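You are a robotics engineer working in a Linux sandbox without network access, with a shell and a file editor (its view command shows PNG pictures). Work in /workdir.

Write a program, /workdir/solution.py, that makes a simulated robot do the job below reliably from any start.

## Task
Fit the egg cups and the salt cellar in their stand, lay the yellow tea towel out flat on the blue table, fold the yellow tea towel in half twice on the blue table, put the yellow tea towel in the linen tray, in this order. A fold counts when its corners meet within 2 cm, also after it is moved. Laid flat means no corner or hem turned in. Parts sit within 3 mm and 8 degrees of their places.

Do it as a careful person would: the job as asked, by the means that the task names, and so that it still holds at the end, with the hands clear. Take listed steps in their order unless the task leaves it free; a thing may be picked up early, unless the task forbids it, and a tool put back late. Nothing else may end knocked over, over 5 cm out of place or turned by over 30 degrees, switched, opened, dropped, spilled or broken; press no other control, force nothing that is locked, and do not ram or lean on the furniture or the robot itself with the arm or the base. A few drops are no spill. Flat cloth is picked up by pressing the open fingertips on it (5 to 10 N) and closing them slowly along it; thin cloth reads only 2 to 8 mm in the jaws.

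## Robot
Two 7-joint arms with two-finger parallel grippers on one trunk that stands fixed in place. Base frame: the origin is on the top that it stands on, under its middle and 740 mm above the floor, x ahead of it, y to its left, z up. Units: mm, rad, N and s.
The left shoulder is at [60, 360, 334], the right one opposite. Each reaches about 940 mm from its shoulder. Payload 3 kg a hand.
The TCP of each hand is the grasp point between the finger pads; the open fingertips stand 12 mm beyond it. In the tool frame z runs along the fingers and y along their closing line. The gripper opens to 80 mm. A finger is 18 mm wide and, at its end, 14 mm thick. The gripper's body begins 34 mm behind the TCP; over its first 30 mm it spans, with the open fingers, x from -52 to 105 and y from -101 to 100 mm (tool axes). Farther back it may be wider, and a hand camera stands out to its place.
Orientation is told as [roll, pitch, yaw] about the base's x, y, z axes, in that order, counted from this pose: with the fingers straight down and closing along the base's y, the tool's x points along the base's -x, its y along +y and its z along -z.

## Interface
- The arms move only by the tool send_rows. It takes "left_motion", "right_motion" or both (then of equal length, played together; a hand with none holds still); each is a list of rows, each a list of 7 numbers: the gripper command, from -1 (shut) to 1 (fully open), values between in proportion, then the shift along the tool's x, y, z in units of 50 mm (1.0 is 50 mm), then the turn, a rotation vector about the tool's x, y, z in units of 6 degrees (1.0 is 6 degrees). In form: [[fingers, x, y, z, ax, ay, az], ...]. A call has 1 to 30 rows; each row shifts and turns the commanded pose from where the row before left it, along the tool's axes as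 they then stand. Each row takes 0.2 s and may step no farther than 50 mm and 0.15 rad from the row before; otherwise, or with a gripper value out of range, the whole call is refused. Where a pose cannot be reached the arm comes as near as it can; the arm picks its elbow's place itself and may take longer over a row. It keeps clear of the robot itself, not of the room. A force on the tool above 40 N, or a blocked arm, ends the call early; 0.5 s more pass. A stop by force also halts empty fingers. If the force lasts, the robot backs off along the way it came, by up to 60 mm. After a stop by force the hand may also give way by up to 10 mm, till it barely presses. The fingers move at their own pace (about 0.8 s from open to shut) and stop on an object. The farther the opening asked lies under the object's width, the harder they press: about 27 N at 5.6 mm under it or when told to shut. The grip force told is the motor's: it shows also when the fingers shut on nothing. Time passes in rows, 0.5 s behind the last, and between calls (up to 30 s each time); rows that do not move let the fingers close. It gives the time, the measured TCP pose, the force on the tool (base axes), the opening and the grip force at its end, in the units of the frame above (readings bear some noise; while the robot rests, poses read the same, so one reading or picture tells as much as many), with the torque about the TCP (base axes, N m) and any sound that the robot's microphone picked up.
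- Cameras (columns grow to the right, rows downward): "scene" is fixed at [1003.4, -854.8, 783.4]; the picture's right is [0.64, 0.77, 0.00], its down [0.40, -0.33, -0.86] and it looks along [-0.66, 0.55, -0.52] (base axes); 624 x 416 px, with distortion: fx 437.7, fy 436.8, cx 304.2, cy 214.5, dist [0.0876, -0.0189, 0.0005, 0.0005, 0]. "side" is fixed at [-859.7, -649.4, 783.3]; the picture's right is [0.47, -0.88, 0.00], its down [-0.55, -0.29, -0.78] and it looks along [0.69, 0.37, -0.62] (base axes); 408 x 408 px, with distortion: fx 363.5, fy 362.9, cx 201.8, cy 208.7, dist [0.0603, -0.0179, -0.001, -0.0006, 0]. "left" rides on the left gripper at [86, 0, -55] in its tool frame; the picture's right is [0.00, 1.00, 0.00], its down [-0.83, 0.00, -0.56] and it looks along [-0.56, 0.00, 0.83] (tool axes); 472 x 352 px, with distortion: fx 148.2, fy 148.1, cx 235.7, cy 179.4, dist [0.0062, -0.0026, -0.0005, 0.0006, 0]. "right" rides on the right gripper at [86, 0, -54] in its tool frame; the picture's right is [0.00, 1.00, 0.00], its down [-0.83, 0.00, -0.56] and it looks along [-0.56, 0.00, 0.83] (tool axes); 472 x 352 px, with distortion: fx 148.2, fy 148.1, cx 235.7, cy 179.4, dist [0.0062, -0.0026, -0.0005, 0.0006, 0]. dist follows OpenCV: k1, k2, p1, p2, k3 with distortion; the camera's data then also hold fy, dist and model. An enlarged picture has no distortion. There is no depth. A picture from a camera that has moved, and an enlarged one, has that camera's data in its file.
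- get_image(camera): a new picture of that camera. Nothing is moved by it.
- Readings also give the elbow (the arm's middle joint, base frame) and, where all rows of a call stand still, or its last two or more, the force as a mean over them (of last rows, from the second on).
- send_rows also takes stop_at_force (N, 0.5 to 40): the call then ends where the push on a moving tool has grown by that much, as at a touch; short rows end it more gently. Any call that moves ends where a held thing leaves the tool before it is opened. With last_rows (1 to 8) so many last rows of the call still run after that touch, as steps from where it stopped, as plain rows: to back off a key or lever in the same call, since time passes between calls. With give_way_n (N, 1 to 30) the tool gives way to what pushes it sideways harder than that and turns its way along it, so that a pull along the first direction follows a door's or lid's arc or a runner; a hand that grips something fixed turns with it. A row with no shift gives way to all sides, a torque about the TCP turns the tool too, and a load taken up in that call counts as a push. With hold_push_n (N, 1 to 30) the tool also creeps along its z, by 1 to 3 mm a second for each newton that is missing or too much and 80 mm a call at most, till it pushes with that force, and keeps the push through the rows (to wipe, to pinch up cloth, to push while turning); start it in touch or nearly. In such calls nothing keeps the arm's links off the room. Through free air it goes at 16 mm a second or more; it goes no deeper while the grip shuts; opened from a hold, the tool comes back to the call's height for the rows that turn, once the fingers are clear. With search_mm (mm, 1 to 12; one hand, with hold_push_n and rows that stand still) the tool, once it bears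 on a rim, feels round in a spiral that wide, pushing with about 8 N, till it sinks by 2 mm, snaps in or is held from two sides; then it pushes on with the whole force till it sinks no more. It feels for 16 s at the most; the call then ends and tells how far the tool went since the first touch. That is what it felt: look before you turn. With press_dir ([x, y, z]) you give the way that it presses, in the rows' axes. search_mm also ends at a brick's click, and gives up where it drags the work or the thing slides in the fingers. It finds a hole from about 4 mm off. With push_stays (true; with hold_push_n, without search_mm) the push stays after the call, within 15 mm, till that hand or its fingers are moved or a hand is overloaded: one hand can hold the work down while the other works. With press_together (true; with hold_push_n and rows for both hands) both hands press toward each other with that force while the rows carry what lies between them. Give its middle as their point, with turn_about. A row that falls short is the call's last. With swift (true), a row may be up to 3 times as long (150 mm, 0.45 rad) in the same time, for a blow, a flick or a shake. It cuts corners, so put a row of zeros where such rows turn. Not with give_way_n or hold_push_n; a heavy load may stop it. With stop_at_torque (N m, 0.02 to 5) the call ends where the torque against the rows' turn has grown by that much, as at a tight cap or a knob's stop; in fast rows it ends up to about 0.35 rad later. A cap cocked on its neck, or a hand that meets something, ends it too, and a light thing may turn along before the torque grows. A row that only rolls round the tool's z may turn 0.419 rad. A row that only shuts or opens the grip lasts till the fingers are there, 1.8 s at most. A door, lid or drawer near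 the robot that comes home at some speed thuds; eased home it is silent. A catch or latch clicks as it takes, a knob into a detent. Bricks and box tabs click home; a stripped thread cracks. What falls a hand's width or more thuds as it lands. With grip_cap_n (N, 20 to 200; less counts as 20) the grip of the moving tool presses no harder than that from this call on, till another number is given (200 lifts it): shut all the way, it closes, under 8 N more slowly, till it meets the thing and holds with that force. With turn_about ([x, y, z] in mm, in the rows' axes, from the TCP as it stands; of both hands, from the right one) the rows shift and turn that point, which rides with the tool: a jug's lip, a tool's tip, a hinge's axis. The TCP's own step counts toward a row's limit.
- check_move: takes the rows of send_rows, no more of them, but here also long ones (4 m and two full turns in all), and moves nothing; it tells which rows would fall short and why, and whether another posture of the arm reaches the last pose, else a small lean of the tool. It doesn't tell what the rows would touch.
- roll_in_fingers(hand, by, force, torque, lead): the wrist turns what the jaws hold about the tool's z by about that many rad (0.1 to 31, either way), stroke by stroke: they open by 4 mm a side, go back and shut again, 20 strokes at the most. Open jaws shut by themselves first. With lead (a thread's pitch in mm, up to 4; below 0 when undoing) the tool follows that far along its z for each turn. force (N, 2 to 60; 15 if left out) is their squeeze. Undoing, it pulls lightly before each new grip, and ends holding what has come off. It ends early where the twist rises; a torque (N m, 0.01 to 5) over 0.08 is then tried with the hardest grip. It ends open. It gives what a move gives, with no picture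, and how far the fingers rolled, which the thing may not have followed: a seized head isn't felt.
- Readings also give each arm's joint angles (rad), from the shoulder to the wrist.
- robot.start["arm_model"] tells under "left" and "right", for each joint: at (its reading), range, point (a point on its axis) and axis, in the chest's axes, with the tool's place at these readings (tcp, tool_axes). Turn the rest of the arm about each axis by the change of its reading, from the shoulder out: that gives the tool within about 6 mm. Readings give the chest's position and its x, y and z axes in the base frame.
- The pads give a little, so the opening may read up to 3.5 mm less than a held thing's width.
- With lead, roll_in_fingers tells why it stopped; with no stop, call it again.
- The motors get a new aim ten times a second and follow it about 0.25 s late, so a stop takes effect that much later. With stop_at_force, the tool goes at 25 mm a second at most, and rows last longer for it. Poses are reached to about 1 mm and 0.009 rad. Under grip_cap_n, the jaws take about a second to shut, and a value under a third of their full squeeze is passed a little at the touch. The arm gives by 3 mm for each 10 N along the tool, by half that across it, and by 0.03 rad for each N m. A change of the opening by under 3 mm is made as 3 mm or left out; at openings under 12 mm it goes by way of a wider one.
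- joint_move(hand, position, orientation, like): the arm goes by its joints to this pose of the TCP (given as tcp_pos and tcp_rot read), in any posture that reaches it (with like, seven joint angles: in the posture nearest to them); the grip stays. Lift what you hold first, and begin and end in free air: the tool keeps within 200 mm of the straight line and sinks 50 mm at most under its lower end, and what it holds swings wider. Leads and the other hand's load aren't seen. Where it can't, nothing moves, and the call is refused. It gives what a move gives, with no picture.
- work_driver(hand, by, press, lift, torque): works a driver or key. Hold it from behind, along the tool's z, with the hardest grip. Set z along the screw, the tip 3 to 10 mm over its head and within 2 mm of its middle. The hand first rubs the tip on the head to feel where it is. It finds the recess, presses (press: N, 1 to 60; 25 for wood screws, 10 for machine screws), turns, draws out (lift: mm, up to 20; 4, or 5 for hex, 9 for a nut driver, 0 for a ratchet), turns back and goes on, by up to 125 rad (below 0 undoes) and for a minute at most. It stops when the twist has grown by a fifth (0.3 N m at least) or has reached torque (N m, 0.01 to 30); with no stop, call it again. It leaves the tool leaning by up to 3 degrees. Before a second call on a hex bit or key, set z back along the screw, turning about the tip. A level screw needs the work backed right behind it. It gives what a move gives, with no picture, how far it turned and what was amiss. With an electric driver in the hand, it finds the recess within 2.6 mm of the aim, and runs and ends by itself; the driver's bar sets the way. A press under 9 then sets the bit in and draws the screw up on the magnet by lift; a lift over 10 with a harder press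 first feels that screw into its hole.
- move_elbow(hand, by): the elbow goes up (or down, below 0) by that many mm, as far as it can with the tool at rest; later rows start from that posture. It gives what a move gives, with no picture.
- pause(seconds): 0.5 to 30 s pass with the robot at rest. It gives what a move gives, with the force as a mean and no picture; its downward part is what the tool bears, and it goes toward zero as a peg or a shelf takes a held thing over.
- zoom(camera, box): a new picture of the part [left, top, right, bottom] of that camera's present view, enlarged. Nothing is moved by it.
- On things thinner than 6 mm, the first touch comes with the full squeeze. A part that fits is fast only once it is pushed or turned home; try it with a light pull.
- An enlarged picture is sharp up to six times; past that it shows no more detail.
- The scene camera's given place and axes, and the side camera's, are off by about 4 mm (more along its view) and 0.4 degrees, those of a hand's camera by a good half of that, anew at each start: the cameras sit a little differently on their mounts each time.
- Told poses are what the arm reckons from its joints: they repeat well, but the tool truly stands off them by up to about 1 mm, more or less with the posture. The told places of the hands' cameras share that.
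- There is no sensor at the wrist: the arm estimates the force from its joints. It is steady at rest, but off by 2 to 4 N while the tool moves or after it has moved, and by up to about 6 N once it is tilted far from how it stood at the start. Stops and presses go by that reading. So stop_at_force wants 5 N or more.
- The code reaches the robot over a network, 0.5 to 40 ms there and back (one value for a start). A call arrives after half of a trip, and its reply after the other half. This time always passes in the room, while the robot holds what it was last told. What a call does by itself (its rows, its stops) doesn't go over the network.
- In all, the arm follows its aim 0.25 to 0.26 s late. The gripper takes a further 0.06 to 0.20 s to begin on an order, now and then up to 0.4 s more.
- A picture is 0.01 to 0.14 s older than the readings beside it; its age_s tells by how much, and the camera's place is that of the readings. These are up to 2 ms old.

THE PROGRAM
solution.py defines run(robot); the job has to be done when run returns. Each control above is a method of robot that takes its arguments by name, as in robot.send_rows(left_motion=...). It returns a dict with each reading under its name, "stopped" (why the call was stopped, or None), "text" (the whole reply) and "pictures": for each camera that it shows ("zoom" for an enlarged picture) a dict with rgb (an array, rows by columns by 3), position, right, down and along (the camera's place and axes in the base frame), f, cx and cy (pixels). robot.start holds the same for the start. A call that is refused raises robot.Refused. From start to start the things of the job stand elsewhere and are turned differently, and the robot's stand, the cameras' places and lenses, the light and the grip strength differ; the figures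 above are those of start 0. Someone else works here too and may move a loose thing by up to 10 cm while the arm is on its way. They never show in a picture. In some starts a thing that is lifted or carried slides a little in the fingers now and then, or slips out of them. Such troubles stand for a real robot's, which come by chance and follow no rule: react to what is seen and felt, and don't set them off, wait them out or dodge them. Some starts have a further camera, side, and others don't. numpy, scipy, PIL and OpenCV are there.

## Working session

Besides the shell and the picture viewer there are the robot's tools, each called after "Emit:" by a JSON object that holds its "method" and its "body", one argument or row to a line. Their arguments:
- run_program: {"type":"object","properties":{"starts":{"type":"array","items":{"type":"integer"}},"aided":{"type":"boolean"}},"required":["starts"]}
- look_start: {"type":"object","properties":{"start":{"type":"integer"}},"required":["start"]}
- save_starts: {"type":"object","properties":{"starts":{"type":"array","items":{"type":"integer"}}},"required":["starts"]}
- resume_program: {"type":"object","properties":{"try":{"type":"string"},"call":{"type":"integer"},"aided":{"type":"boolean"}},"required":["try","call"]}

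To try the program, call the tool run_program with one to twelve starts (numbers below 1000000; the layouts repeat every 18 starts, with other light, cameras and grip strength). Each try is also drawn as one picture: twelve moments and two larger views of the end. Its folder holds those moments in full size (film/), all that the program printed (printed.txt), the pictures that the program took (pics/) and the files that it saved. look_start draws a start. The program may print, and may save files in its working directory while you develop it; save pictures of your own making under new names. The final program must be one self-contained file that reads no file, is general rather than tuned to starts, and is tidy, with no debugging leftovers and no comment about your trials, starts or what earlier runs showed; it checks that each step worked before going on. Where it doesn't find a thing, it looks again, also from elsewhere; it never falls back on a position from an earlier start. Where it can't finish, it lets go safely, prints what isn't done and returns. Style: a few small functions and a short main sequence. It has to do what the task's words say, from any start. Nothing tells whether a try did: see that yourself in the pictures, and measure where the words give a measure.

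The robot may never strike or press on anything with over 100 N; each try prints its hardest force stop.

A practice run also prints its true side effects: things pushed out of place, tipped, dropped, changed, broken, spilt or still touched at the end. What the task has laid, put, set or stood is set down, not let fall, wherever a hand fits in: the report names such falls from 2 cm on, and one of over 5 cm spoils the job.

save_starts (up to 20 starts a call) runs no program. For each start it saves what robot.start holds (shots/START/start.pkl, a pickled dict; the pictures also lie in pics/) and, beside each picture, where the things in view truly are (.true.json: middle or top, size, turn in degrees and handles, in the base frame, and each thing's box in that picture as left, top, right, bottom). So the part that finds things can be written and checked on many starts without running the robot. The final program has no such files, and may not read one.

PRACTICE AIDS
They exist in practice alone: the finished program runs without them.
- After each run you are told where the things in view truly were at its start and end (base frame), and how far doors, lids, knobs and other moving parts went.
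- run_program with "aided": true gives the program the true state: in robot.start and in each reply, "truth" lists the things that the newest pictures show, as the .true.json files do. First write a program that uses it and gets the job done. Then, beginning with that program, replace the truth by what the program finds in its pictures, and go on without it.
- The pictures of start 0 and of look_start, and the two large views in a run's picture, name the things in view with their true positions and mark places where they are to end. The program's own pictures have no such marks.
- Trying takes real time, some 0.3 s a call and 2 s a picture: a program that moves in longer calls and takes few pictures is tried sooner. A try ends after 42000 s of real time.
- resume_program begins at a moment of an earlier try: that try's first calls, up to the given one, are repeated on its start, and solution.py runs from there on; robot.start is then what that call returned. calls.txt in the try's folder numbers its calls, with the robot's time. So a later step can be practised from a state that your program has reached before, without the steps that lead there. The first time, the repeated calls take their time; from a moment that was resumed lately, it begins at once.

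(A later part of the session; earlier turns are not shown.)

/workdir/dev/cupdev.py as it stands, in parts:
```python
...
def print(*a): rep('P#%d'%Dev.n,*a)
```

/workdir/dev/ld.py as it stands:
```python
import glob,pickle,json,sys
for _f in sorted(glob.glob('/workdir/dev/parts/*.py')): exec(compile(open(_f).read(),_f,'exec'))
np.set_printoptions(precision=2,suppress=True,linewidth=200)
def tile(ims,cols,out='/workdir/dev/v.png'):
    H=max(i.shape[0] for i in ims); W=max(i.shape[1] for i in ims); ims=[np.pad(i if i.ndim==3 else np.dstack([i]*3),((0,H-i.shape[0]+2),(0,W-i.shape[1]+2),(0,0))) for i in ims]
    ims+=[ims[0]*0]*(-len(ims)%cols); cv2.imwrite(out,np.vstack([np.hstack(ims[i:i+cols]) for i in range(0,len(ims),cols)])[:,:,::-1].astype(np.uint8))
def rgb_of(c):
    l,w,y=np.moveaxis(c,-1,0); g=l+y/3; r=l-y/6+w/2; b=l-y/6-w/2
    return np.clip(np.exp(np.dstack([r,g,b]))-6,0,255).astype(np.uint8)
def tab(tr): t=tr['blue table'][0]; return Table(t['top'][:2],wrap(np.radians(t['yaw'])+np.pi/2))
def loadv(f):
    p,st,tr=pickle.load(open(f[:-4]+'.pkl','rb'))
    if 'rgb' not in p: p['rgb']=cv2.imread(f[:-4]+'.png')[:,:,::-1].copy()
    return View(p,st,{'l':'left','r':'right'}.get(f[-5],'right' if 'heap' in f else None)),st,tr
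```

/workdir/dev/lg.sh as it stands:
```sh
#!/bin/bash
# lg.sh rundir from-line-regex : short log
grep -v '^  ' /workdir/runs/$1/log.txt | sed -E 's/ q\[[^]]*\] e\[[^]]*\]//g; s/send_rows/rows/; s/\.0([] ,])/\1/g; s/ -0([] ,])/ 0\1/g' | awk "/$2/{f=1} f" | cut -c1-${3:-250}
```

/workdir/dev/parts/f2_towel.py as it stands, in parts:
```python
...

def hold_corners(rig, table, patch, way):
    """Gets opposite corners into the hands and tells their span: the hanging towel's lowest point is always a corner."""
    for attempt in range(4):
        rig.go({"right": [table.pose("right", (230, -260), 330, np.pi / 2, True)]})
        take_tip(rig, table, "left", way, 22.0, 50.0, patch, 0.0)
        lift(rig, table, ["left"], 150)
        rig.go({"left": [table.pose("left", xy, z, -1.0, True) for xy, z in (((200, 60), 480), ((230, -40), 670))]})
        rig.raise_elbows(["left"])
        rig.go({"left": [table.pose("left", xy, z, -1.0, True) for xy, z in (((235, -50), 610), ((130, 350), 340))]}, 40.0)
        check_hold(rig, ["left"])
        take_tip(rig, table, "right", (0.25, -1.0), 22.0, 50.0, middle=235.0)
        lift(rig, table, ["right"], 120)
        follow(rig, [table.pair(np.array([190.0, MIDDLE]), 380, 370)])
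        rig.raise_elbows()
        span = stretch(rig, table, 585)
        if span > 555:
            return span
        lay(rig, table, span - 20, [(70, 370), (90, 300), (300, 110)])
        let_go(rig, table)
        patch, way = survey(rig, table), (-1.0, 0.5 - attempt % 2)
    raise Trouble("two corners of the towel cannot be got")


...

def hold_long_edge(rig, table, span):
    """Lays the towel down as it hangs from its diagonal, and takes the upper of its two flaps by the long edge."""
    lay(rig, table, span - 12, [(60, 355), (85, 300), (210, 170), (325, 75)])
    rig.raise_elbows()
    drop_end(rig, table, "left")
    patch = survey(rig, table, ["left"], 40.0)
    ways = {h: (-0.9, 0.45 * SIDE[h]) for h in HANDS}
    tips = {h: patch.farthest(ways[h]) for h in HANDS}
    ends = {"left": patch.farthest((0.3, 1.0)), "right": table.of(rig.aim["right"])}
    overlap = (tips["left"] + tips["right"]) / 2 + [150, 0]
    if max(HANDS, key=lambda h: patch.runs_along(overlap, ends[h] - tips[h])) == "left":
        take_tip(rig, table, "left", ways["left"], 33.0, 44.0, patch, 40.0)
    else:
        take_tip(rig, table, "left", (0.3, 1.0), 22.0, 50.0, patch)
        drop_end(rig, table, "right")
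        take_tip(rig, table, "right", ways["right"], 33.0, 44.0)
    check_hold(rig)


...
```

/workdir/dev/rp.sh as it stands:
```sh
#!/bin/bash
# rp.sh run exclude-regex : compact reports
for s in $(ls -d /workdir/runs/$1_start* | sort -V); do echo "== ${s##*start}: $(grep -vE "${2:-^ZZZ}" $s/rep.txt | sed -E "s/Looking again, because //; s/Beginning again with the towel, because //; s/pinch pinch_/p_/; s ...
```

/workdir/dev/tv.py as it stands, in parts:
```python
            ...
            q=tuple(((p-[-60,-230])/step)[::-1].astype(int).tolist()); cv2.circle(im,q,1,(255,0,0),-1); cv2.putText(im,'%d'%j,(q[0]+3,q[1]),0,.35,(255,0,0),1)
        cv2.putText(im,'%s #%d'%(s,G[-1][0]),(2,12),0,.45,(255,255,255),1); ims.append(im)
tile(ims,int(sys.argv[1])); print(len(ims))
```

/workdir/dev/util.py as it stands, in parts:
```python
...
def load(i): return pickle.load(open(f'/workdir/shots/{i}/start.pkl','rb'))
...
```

View /workdir/dev/v.png

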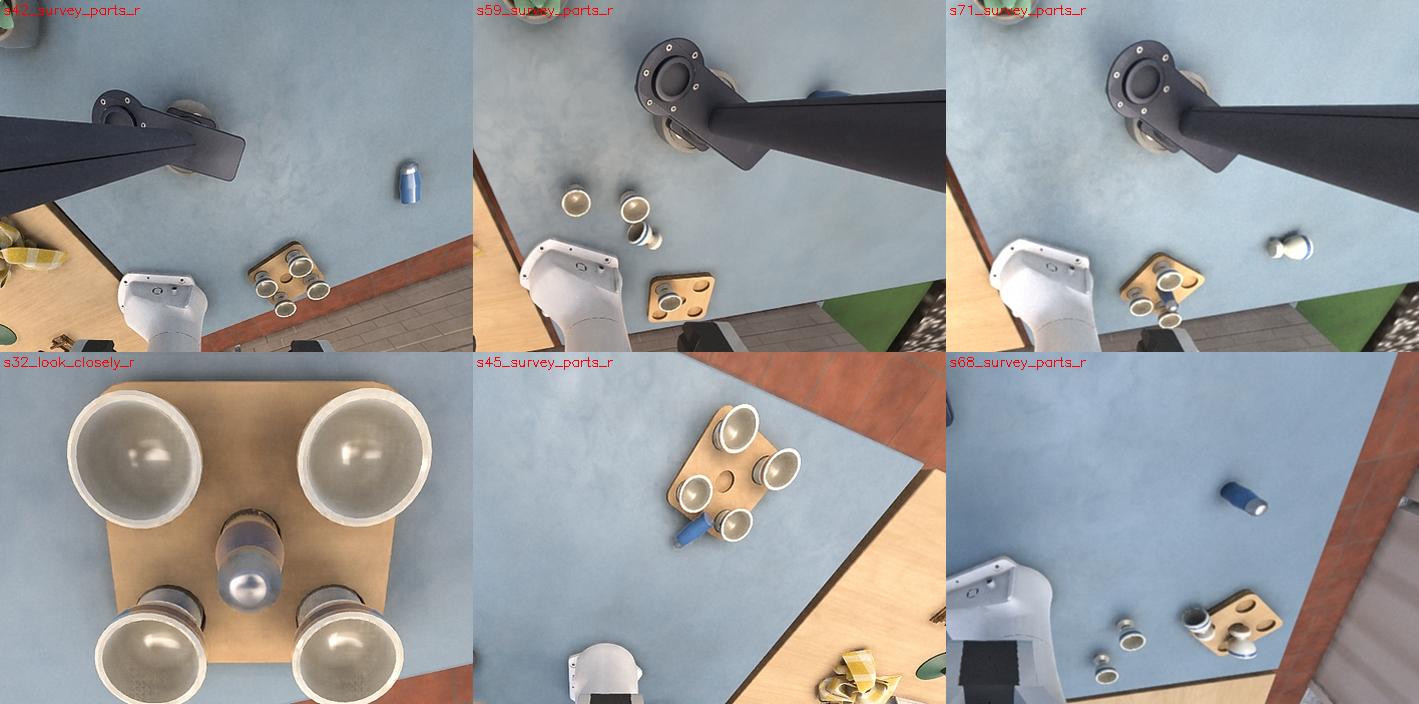

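```bash
cd /workdir/dev; ./rp.sh 051 '^seat|^set_down|^survey|^tray|^intray|^cam|^P#.*Looking' 105 | grep -E "== (144|145|148|150|153|154)" | sed -E 's/ err \[[^;]*//g; s/ top [0-9]+ \[[^]]*\]//g; s/pinch //g; s/p_corners/pc/g; s/hold_corners/hc/g; s/hold_long_edge/hle/g' | cut -c1-2300
```

```text
== 144: P#200 the tray cannot be brought to its place;P#251 the tray cannot be brought to its place;p_fetch r2.9/27;sv #302 0.29 A0.26 [91,409,142,402]  tip18;p_tip l2.6/21;p_tip r2.4/30;span 514;sv #341 0.46 A0.48 [468,101,485,244]  tip32;p_tip l0.5/0;p_tip l2.9/4;p_tip r2.4/22;P#391 the towel slipped out of the fingers;P#422 The job is not done: the towel is not folded and in the tray;END #427 0.23 [60,268,164,128,147,224] t 644;
== 145: !56 N  #200 fetch_towel;p_fetch r2.9/31;sv #221 0.32 A0.32 [121,391,132,390]  tip12;p_tip l1.4/34;!40 N  #249 pinch_tip;p_tip r3.1/36;span 585;p_tip l2.5/25;span 379;P#277 the hands do not hold the long edge of the towel;sv #293 0.37 A0.38 [357,254,326,152]  tip41;p_tip l3.2/32;p_tip r3.1/33;span 585;p_tip l0.4/0;p_tip l0.0/28;p_tip l2.3/25;span 455;sv #394 0.93 A0.97 [474,350,507,337] mis18 tip21;pc l0.0/28 r0.9/0;sv #409 0.91 A0.95 [474,348,501,322] mis19 tip23;pc l0.0/28 r2.5/36;pc l0.0/28;pc l0.0/27;P#453 the corners of the towel cannot be picked up;sv #473 0.32 A0.33 [265,312,130,260]  tip35;p_tip l4.0/36;p_tip r4.3/9;P#503 the towel slipped out of the fingers;P#524 The job is not done: the towel is not folded and in the tray;END #529 0.19 [97,120,93,184,102,159] t 870;
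== 148: p_fetch r4.6/39;sv #179 0.31 A0.31 [156,391,159,335]  tip33;p_tip l2.7/40;p_tip r3.0/34;span 585;!59 N  #226 pinch_tip;p_tip l0.0/31;!51 N  #239 pinch_tip;!50 N  #240 pinch_tip;p_tip l0.0/27;!47 N  #253 pinch_tip;p_tip l0.8/0;!57 N  #266 pinch_tip;p_tip l0.0/0;P#271 a corner of the towel cannot be picked up;sv #292 0.28 A0.25 [105,301,223,306]  tip34;p_tip l10.3/37;p_tip r2.7/39;span 585;p_tip l1.5/37;span 449;sv #363 0.89 A0.91 [479,347,501,289] mis37 tip16;pc l2.7/30 r0.0/31;pc r0.0/31;pc r2.3/39;span 490;sv #422 0.91 A0.95 [509,331,509,325] mis13 tip22;P#426 stopped in row 2 (right hand): the arm was blocked (arm near the robot's body); the commanded pose ;sv #441 0.91 A0.95 [509,332,509,326] mis13 tip17;sv #444 0.91 A0.95 [509,332,510,324] mis14 tip17;pc l2.7/39 r2.7/40;span 489;sv #473 0.88 A0.93 [510,324,502,320] mis15 tip27;!55 N  #482 pinch_corners;!71 N  #483 pinch_corners;!63 N  #484 pinch_corners;pc l1.9/40 r2.3/40;span 484;!52 N  #498 lay_out;sv #507 0.91 A0.94 [503,325,509,340] mis14 tip14;pc l2.3/40 r2.7/27;span 489;sv #535 0.98 A0.98 [512,345,506,329] mis11 tip19;!57 N  #543 pinch_corners;pc l2.7/40 r2.3/40;span 488;!50 N  #559 lay_out;sv #566 0.98 A1.01 [504,348,508,349] mis3 tip20;pc l2.7/28 r2.7/30;span 487;sv #596 0.98 A0.99 [512,350,505,331] mis11 tip14;!71 N  #603 pinch_corners;!57 N  #604 pinch_corners;pc l2.3/40 r2.3/40;span 496;sv #625 0.98 A1.01 [507,350,511,347] mis4 tip15;P#625 the towel does not lie flat;P#641 The job is not done: the towel is not folded and in the tray;END #646 0.68 [386,298,347,326,464,492] t 927;
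== 150: !40 N  #174 fetch_towel;p_fetch r3.4/17;sv #189 0.32 A0.29 [97,422,148,420]  tip27;p_tip l2.5/29;p_tip r2.7/40;span 579;!53 N  #235 pinch_tip;p_tip l0.0/0;!52 N  #249 pinch_tip;p_tip l2.1/40;span 462;!62 N  #263 lay_out;sv #272 0.62 A0.63 [507,347,565,77]  tip34;P#272 the towel does not lie flat;sv #287 0.62 A0.63 [507,347,567,72]  tip30;p_tip l2.4/40;!45 N  #313 pinch_tip;p_tip r2.7/28;span 585;p_tip l2.7/28;p_tip r0.0/31;p_tip r2.2/34;span 446;!54 N  #387 lay_out;sv #394 0.49 A0.49 [495,25,567,270]  tip29;P#394 the towel does not lie flat;sv #409 0.49 A0.49 [487,26,567,269]  tip29;p_tip l2.7/29;p_tip r2.5/31;span 455;sv #452 0.52 A0.54 [464,222,465,156]  tip30;!56 N  #459 pinch_tip;p_tip l2.5/31;p_tip r2.7/26;span 585;p_tip l4.6/25;p_tip r2.1/31;span 425;P#529 the hands do not hold the long edge of the towel;P#548 The job is not done: the towel is not folded and in the tray;END #553 0.33 [265,329,77,146,360,263] t 837;
== 153: p_fetch r3.6/18;sv #218 0.29 A0.29 [126,403,126,403]  tip22;p_tip l2.9/21;p_tip r2.9/3;span 495;sv #258 0.54 A0.57 [411,190,484,271]  tip41;p_tip l2.3/27;p_tip r2.9/21;span 437;sv #299 0.48 A0.50 [497,184,490,84]  tip38;p_tip l2.1/26;p_tip r4.2/18;span 515;sv #339 0.45 A0.47 [378,264,504,141]  tip41;p_tip l2.7/18;p_tip r4.0/27;span 490;sv #380 0.45 A0.48 [470,242,493,96]  tip37;P#380 two corners of the towel cannot be got;sv #393 0.45 A0.48 [469,241,492,97]  tip37;p_tip l3.6/18;p_tip r2.7/27;span 585;p_tip l0.0/20;p_tip l0.0/21;p_tip l2.3/20;span 473;sv #492 0.95 A1.01 [510,328,518,352] mis12 tip36;pc l1.9/25 r2.9/22;span 487;sv #519 0.98 A1.04 [517,351,514,353] mis9 tip24;pc l3.1/11 r7.8/23;span 492;sv #547 0.98 A1.04 [513,345,523,357] mis9 tip29;pc l1.9/25 r2.5/27;span 496;sv #576 0.96 A1.03 [518,352,516,339] mis10 tip24;pc l2.9/26 r2.1/11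;span 478;sv #605 0.97 A1.04 [515,342,527,360] mis12 tip34;pc l2.3/27 r2.5/27;span 496;sv #633 0.98 A1.03 [521,348,512,351] mis7 tip29;pc l2.9/27 r1.9/26;span 482;sv #664 0.98 A1.03 [514,345,520,358] mis9 tip35;P#664 the towel does not lie flat;sv #677 0.98 A1.04 [514,345,521,359] mis9 tip35;sv #680 0.98 A1.04 [514,345,520,359] mis9 tip35;pc l2.5/26 r0.0/21;pc r0.0/21;pc r0.0/21;pc r0.0/21;P#737 the corners of the towel cannot be picked up;P#759 The job is not done: the towel is not folded and in the tray;END #764 0.29 [224,287,333,148,132,142] t 1204;
== 154: !48 N  #187 fetch_towel;p_fetch r3.4/29;sv #209 0.33 A0.32 [92,346,194,409]  tip57;p_tip l2.4/28;p_tip r2.5/29;span 578;p_tip l0.0/32;p_tip l2.4/30;span 453;sv #296 0.94 A0.97 [471,352,505,341] mis17 tip18;pc l2.2/28 r1.3/40;span 495;sv #324 0.96 A1.01 [502,339,508,353] mis8 tip8;pc l2.5/31 r2.5/27;span 495;sv #355 0.98 A1.03 [507,352,515,350] mis5 tip7;mid;!50 N  #372 pinch_middle;p_middle l0.0/31 r2.4/41;!74 N  #382 pinch_middle;!50 N  #383 pinch_middle;p_middle l2.4/40;sv #397 0.48 A0.44 [358,216,359,216]  tip6;FOLD1 [6,12,351,352,356,347];fold_again l1.6/41;sv #433 0.33 A0.30 [295,171,355,166]  tip44;FOLD2 [251,286,109,65,206,334] [[34,62,-69],[6,166,-63],[-1,-88,69],[-39,-140,62]];P#434 the second fold is not true;sv #449 0.33 A0.30 [300,169,355,167]  tip45;p_tip l2.5/32;p_tip r2.2/33;span 528;sv #493 0.37 A0.39 [368,246,393,156]  tip51;p_tip l2.2/40;p_tip r2.5/30;span 584;p_tip l4.2/41;p_tip r0.0/30;p_tip r2.2/41;span 396;P#579 the hands do not hold the long edge of the towel;sv #595 0.33 A0.34 [370,107,380,186]  tip23;p_tip l3.1/15;p_tip r2.9/36;P#630 the towel slipped out of the fingers;P#651 The job is not done: the towel is not folded and in the tray;END #656 0.23 [183,219,233,104,280,196] t 1075;
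```

```bash
cd /workdir/dev; ./lg.sh 051_start146 '^#148 ' 170 | grep -v '^>>' | head -32
```

```text
#148 joint_mov t 176.5 l [146.8 471.8 349.8 -90.2 0.1 0.1] F[0,-1,0] w80.1/0.1 
#149 s38_see_tray_l
tray [156,470,1] err [2.6,7.5,-0.2]
#150 joint_mov t 182.6 r [-30.1 -850.6 460.1 239.7 0.1 -0.1] F[0,-1,0] w33.9/0.2 
#151 joint_mov t 183.4 l [156.1 470.4 350.1 -90.2 0.1 0.2] F[0,-2,0] w80.1/0 
#152 s39_see_tray_l
tray [156,470,1] err [2.6,7.3,-0.2]
#153 joint_mov t 186.1 l [157.7 357.4 128.3 0.9 -0.3 0.1] F[0,-1,0] w80.1/0.1 
#154 rows t 188 l [158.9 357.4 52.8 0.6 0.3 -0.1] F[0,-2,1] w31.8/0.1 
#155 rows t 189.5 l [158.8 357.1 29.8 0.6 0.2 -0.1] F[0,-2,-1] w31.8/0.1 
#156 rows t 190.4 l [158.6 356.8 29.7 0.6 0.2 -0.1] F[2,-2,-1] w3.8/43.1 
#157 rows t 191.8 l [180.4 404.6 29.3 -0.1 0.1 -0.1] F[0,-2,1] w3.8/43.2 
#158 rows t 192.7 l [180.4 404.7 29.2 -0.1 0.1 -0.1] F[0,-2,0] w19.9/0.1 
#159 rows t 194.6 l [180.3 403.8 160 -0.1 0.4 -0.3] F[1,-2,0] w19.9/0 
#160 joint_mov t 197.2 l [179.7 517.8 350.3 -90.2 0 0.1] F[0,-2,-1] w19.9/0.1 
#161 s40_see_tray_l
tray [180,529,0] err [2.9,7.7,-0.1]
#162 joint_mov t 200.6 l [179.5 415.8 128.7 -0.2 0.1 -0.1] F[1,-1,0] w19.9/0.1 
#163 rows t 202.1 l [178.8 415.7 52.6 -0.2 0.1 -0.1] F[0,-1,0] w31.8/0.1 
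#164 rows t 203.6 l [178.8 416.3 28.7 -0.2 -0.2 0.3] F[0,-2,1] w31.8/0.1 
#165 rows t 204.7 l [178.9 415 28.9 -0.2 -0.2 0.2] F[0,-6,1] w3.8/42.8 
#166 rows t 206 l [179.9 405.6 29 -0.2 -0.2 0.2] F[0,-1,-1] w3.8/43.1 
#167 rows t 207 l [179.7 405.4 29.2 -0.2 -0.2 0.2] F[0,-2,0] w19.9/0.1 
#168 rows t 208.5 l [178.8 405.5 159.4 -0.2 -0.2 0.2] F[0,-2,-1] w19.9/0 
#169 joint_mov t 211.8 l [179.7 517.7 349.6 -89.8 0.2 0] F[0,-2,-1] w19.9/0.1 
#170 s41_see_tray_l
tray [181,529,0] err [2.9,8,-0.2]
#171 joint_mov t 215.2 l [180 416.5 128.6 -0.3 0 0.1] F[0,-2,0] w19.9/0.1 
#172 rows t 216.7 l [180 415.6 51.8 -0.3 -0.1 0.1] F[0,-1,1] w31.8/0 
#173 rows t 218.2 l [179.8 415.4 29.4 -0.4 -0.1 0.1] F[0,-1,1] w31.8/0 
#174 rows t 219.3 l [179.9 414.8 29.3 -0.2 0 0] F[1,-4,1] w3.8/43 
#175 rows t 220.6 l [179.9 404.5 29.5 -0.2 0 0] F[0,1,0] w3.8/43.1 
```

```bash
cd /workdir/dev; y(){ grep -E "^#($2) " ../runs/051_start$1/log.txt | sed -E 's/ q\[[^]]*\] e\[[^]]*\]//g; s/send_rows t [0-9.]+//; s/\[[-0-9.]+ [-0-9.]+ ([-0-9.]+) [-0-9.]+ ([-0-9.]+) ([-0-9.]+)\]/z\1/g; s/: the force on the tool passed its limit at//; s/\(the read.*//; s/stopped in//' | cut -c1-150; echo; }; y 148 '22[1-9]|48[0-6]|60[0-6]'; y 154 '3(69|7[0-4]|8[0-5])'; y 150 '26[0-4]'
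```

```text
#221  l z41.3 F[-1,-3,-1] w43.3/0.1 
#222  l z16.0 F[-2,-2,-1] w43.3/0.0 
#223  l z14.7 F[-2,-1,0] w43.3/0.0 
#224  l z14.3 F[-2,-1,4] w43.3/0.0 
#225  l z14.3 F[-2,-2,1] w43.3/0.0 
#226  l z15.9 F[-2,-1,1] w26.6/0.0  row 3 (left hand) 59 N 
#227  l z16.6 F[-1,-1,-3] w0.0/30.4 
#228  l z56.1 F[0,0,-3] w0.0/31.0 
#229  l z56.0 F[0,0,-3] w39.9/0.1 
#480  l z16.8 F[-2,0,9] w49.8/0.2 r z16.0 F[-3,-4,10] w49.8/0.1 
#481  l z16.8 F[-2,0,8] w49.8/0.1 r z16.0 F[-3,-5,16] w49.8/0.1 
#482  l z17.0 F[-1,0,2] w43.7/0.1 r z17.1 F[-1,-2,1] w43.7/0.1  row 1 (left hand) 55 N 
#483  l z17.4 F[-2,-1,2] w15.2/0.0 r z17.9 F[-1,-2,2] w33.8/0.1  row 1 (right hand) 71 N 
#484  l z17.8 F[-2,-2,1] w1.9/40.3 r z16.1 F[-2,-1,12] w14.1/0.0  row 1 (right hand) 63 N 
#485  l z19.9 F[-1,-2,-1] w1.9/39.9 r z19.6 F[-1,-1,0] w2.3/40.3 
#486  l z58.8 F[1,-4,-3] w1.9/40.2 r z58.7 F[-1,1,-1] w2.3/40.0 
#600  l z18.0 F[-3,-2,0] w50.2/0.1 r z18.1 F[0,0,1] w49.8/0.1 
#601  l z17.3 F[-3,-1,1] w50.2/0.2 r z17.1 F[0,0,1] w49.8/0.0 
#602  l z16.6 F[-3,0,10] w50.2/0.0 r z16.1 F[-2,-1,12] w49.8/0.0 
#603  l z17.1 F[-1,0,-1] w50.2/0.1 r z16.4 F[1,-1,1] w49.4/0.0  row 1 (left hand) 71 N 
#604  l z16.6 F[-2,0,0] w49.8/0.0 r z16.4 F[0,-1,2] w43.3/0.1  row 1 (left hand) 57 N 
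#605  l z18.7 F[-3,-1,-1] w2.3/40.2 r z19.0 F[0,0,1] w2.3/40.0 
#606  l z57.7 F[-2,-1,-2] w2.3/40.3 r z58.2 F[0,-2,1] w2.3/40.0 

#369  l z15.4 F[0,0,0] w57.4/0.1 r z14.4 F[1,-1,3] w57.4/0.1 
#370  l z14.5 F[0,0,1] w57.4/0.0 r z14.1 F[0,-2,6] w57.4/0.0 
#371  l z14.3 F[0,0,5] w57.4/0.0 r z14.1 F[0,-1,6] w57.4/0.0 
#372  l z14.3 F[1,1,3] w43.6/0.1 r z14.3 F[0,-2,3] w43.6/0.0  row 2 (left hand) 50 N 
#373  l z16.8 F[1,0,0] w0.0/31.5 r z17.4 F[0,-2,3] w2.4/40.7 
#374  l z56.1 F[1,0,-1] w0.0/31.4 r z56.0 F[-1,-3,0] w2.4/41.2 
#380  l z14.6 F[0,0,2] w57.8/0.1 
#381  l z14.3 F[0,1,3] w57.8/0.2 
#382  l z15.5 F[-1,0,1] w57.8/0.1  row 1 (left hand) 74 N 
#383  l z14.3 F[0,0,2] w47.7/0.0  row 1 (left hand) 50 N 
#384  l z16.5 F[0,0,1] w2.9/7.3 
#385  l z16.7 F[0,0,-1] w7.0/0.1 

#260  l z16.6 F[-2,-2,1] w30.0/0.1 r z18.1 F[0,0,-1] w29.5/0.1 
#261  l z16.3 F[-2,-3,9] w30.0/0.1 r z16.7 F[-1,0,2] w29.5/0.1 
#262  l z17.3 F[-1,-2,1] w30.0/0.0 r z17.2 F[-1,0,1] w29.5/0.0 
#263  l z17.5 F[0,-1,1] w30.0/0.4 r z17.5 F[-1,-1,1] w29.5/0.0  row 1 (left hand) 62 N 
#264  l z16.6 F[1,-1,0] w30.1/0.3 r z16.6 F[1,0,2] w29.5/0.1 
```

```bash
cd /workdir/dev; python3 tv.py 4 1.7 051:153:492,519,547,633 051:148:422,535,566,625 051:154:296,355,433 051:145:394
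```

```text
12
```

View /workdir/dev/v.png

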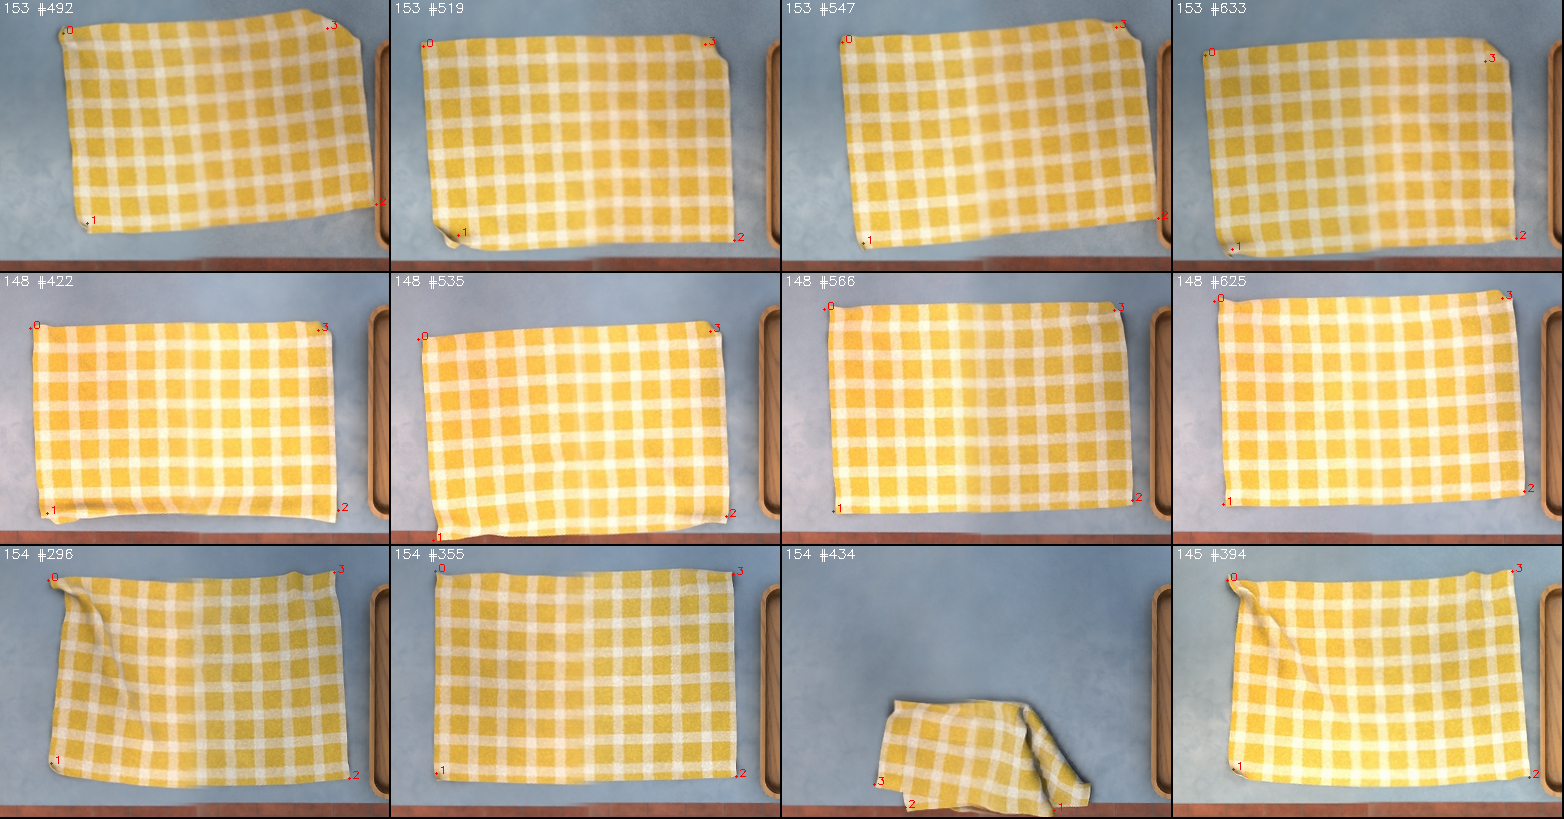

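```bash
cd /workdir/dev; python3 - <<'E'
s=open('tv.py').read()
s=s.replace("        cv2.putText(im,'%s #%d'","""        m=re.search(r'^#%d s.*?^tip \\[(-?\\d+),(-?\\d+)\\]'%G[-1][0],open(R+'log.txt').read(),re.M|re.S)
        if m and m[0].count('_l\\n')+m[0].count('_r\\n')==1: cv2.circle(im,tuple(((np.array([int(m[1]),int(m[2])])-[-60,-230])/step)[::-1].astype(int).tolist()),5,(0,0,255),1)
        cv2.putText(im,'%s #%d'""")
open('tv.py','w').write(s)
E
python3 tv.py 7 3.0 051:153:219-360,394-470 051:148:180-260,293-345 051:150:190-245,288-372 051:145:222-380
```

```text
32
```

View /workdir/dev/v.png

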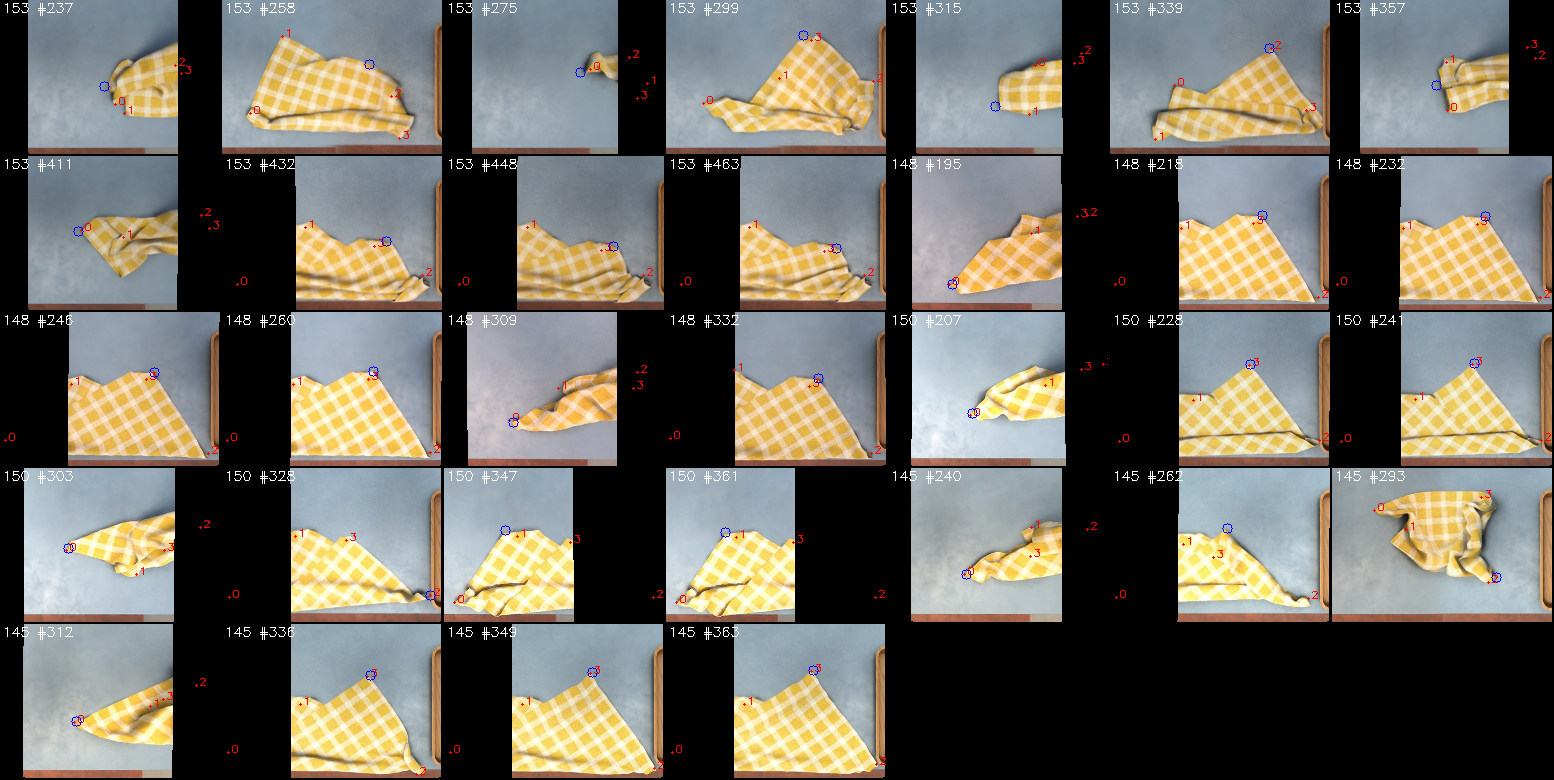

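```bash
cd /workdir/dev; ./rp.sh 046 '^seat|^set_down|^survey|^tray|^intray|^cam|^P#|^sv|^END|^FOLD|^mid' 60 | sed -E 's/pinch //g; s/p_corners/pc/g; s/ #[0-9]+ [a-z_]*//g; s/p_tip //g' | cut -c1-700; grep -n "pinch_tip\|def take_tip" y_common.py z_common.py x_common.py e2[0-9].py | head -20; python3 - <<'E'
import pickle,glob
p,st,tr=pickle.load(open(sorted(glob.glob('/workdir/runs/051_start151/s7*r.pkl'))[0],'rb'))
print(tr['banded egg cup']); print(tr['blue salt cellar']); print(tr['yellow tea towel'])
E
```

```text
== 126: p_fetch r3.1;l3.1;r2.9;span 585;l6.5;r2.3;span 422;l3.1;r3.4;span 585;l0.0;l2.6;span 465;!40 N ;pc l2.1 r0.0;pc l2.3 r2.9;span 496;pc l2.9 r2.9;span 496;p_middle l0.0 r2.9;
== 127: 
== 128: 
== 129: p_fetch r3.4;l2.3;l11.5;
== 130: p_fetch r3.4;l2.9;r2.6;span 579;l2.9;r0.8;r2.9;span 482;!53 N ;pc l0.0 r2.3;pc l0.8 r2.9;pc l0.0 r3.1;pc l0.0 r2.6;l0.8;l2.6;r2.9;span 585;!47 N ;l2.3;span 484;!59 N ;pc l2.9 r2.9;span 496;!68 N ;!40 N ;!56 N ;pc l0.0 r0.0;!49 N ;!50 N ;!48 N ;pc l1.8 r0.0;!52 N ;!58 N ;!40 N ;pc l1.8 r0.0;!53 N ;!58 N ;!46 N ;pc l0.0 r0.0;
== 131: 
== 137: p_fetch r2.8;l2.8;r2.1;!74 N ;
== 139: p_fetch r4.8;l2.7;r3.9;span 474;span 495;l2.4;r1.8;span 585;!51 N ;l0.0;!54 N ;!51 N ;l2.7;
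== 140: !40 N ;!40 N ;!51 N ;!49 N ;!47 N ;!55 N ;!49 N ;!51 N ;!48 N ;!52 N ;
== 141: 
== 142: p_fetch r7.3;l3.1;r2.6;span 585;!40 N ;l2.9;r0.9;span 496;!73 N ;!40 N ;
== 143: p_fetch r3.2;l3.1;r2.7;span 585;l2.6;r0.0;r2.7;span 460;pc l0.7 r0.0;pc l0.0 r2.6;pc l3.1 r2.7;span 461;!54 N ;!53 N ;!67 N ;pc l1.9 r2.4;span 496;p_middle l2.9 r2.4;!66 N ;
e20.py:14:watch('pinch_tip',lambda r,rig,T,h,p,tip,*a: rep('tip',S(tip),'err',int(length(tc()[:,:2]-tip).min())))
[{'name': 'banded egg cup', 'centre': [285.0, -287.0, 34.0], 'size': [46.0, 43.0, 52.0], 'yaw': 18.0, 'tilt': 0, 'foot_top_z': [8.0, 60.0]}, {'name': 'banded egg cup', 'centre': [205.0, -287.0, 34.0], 'size': [46.0, 43.0, 52.0], 'yaw': 155.0, 'tilt': 0, 'foot_top_z': [8.0, 60.0]}, {'name': 'banded egg cup', 'centre': [372.0, -51.0, 19.0], 'size': [46.0, 43.0, 52.0], 'yaw': -54.0, 'tilt': 83, 'foot_top_z': [-14.0, 53.0]}, {'name': 'banded egg cup', 'centre': [202.0, -207.0, 34.0], 'size': [46.0, 43.0, 52.0], 'yaw': -20.0, 'tilt': 0, 'foot_top_z': [8.0, 60.0]}]
[{'name': 'blue salt cellar', 'centre': [244.0, -247.0, 43.0], 'size': [29.0, 29.0, 70.0], 'yaw': 116.0, 'tilt': 0, 'foot_top_z': [8.0, 78.0]}]
[{'name': 'yellow tea towel', 'centre': [-417.0, -422.0, 23.0], 'corners': [[-301.0, -480.0, 7.0], [-261.0, -449.0, 1.0], [-513.0, -310.0, 12.0], [-578.0, -499.0, 22.0]], 'top_z': 77.0, 'own_corners': [[-261.0, -449.0, 1.0], [-377.0, -443.0, 1.0], [-454.0, -329.0, 24.0], [-500.0, -543.0, 1.0]], 'lies_open': 0.25}]
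```

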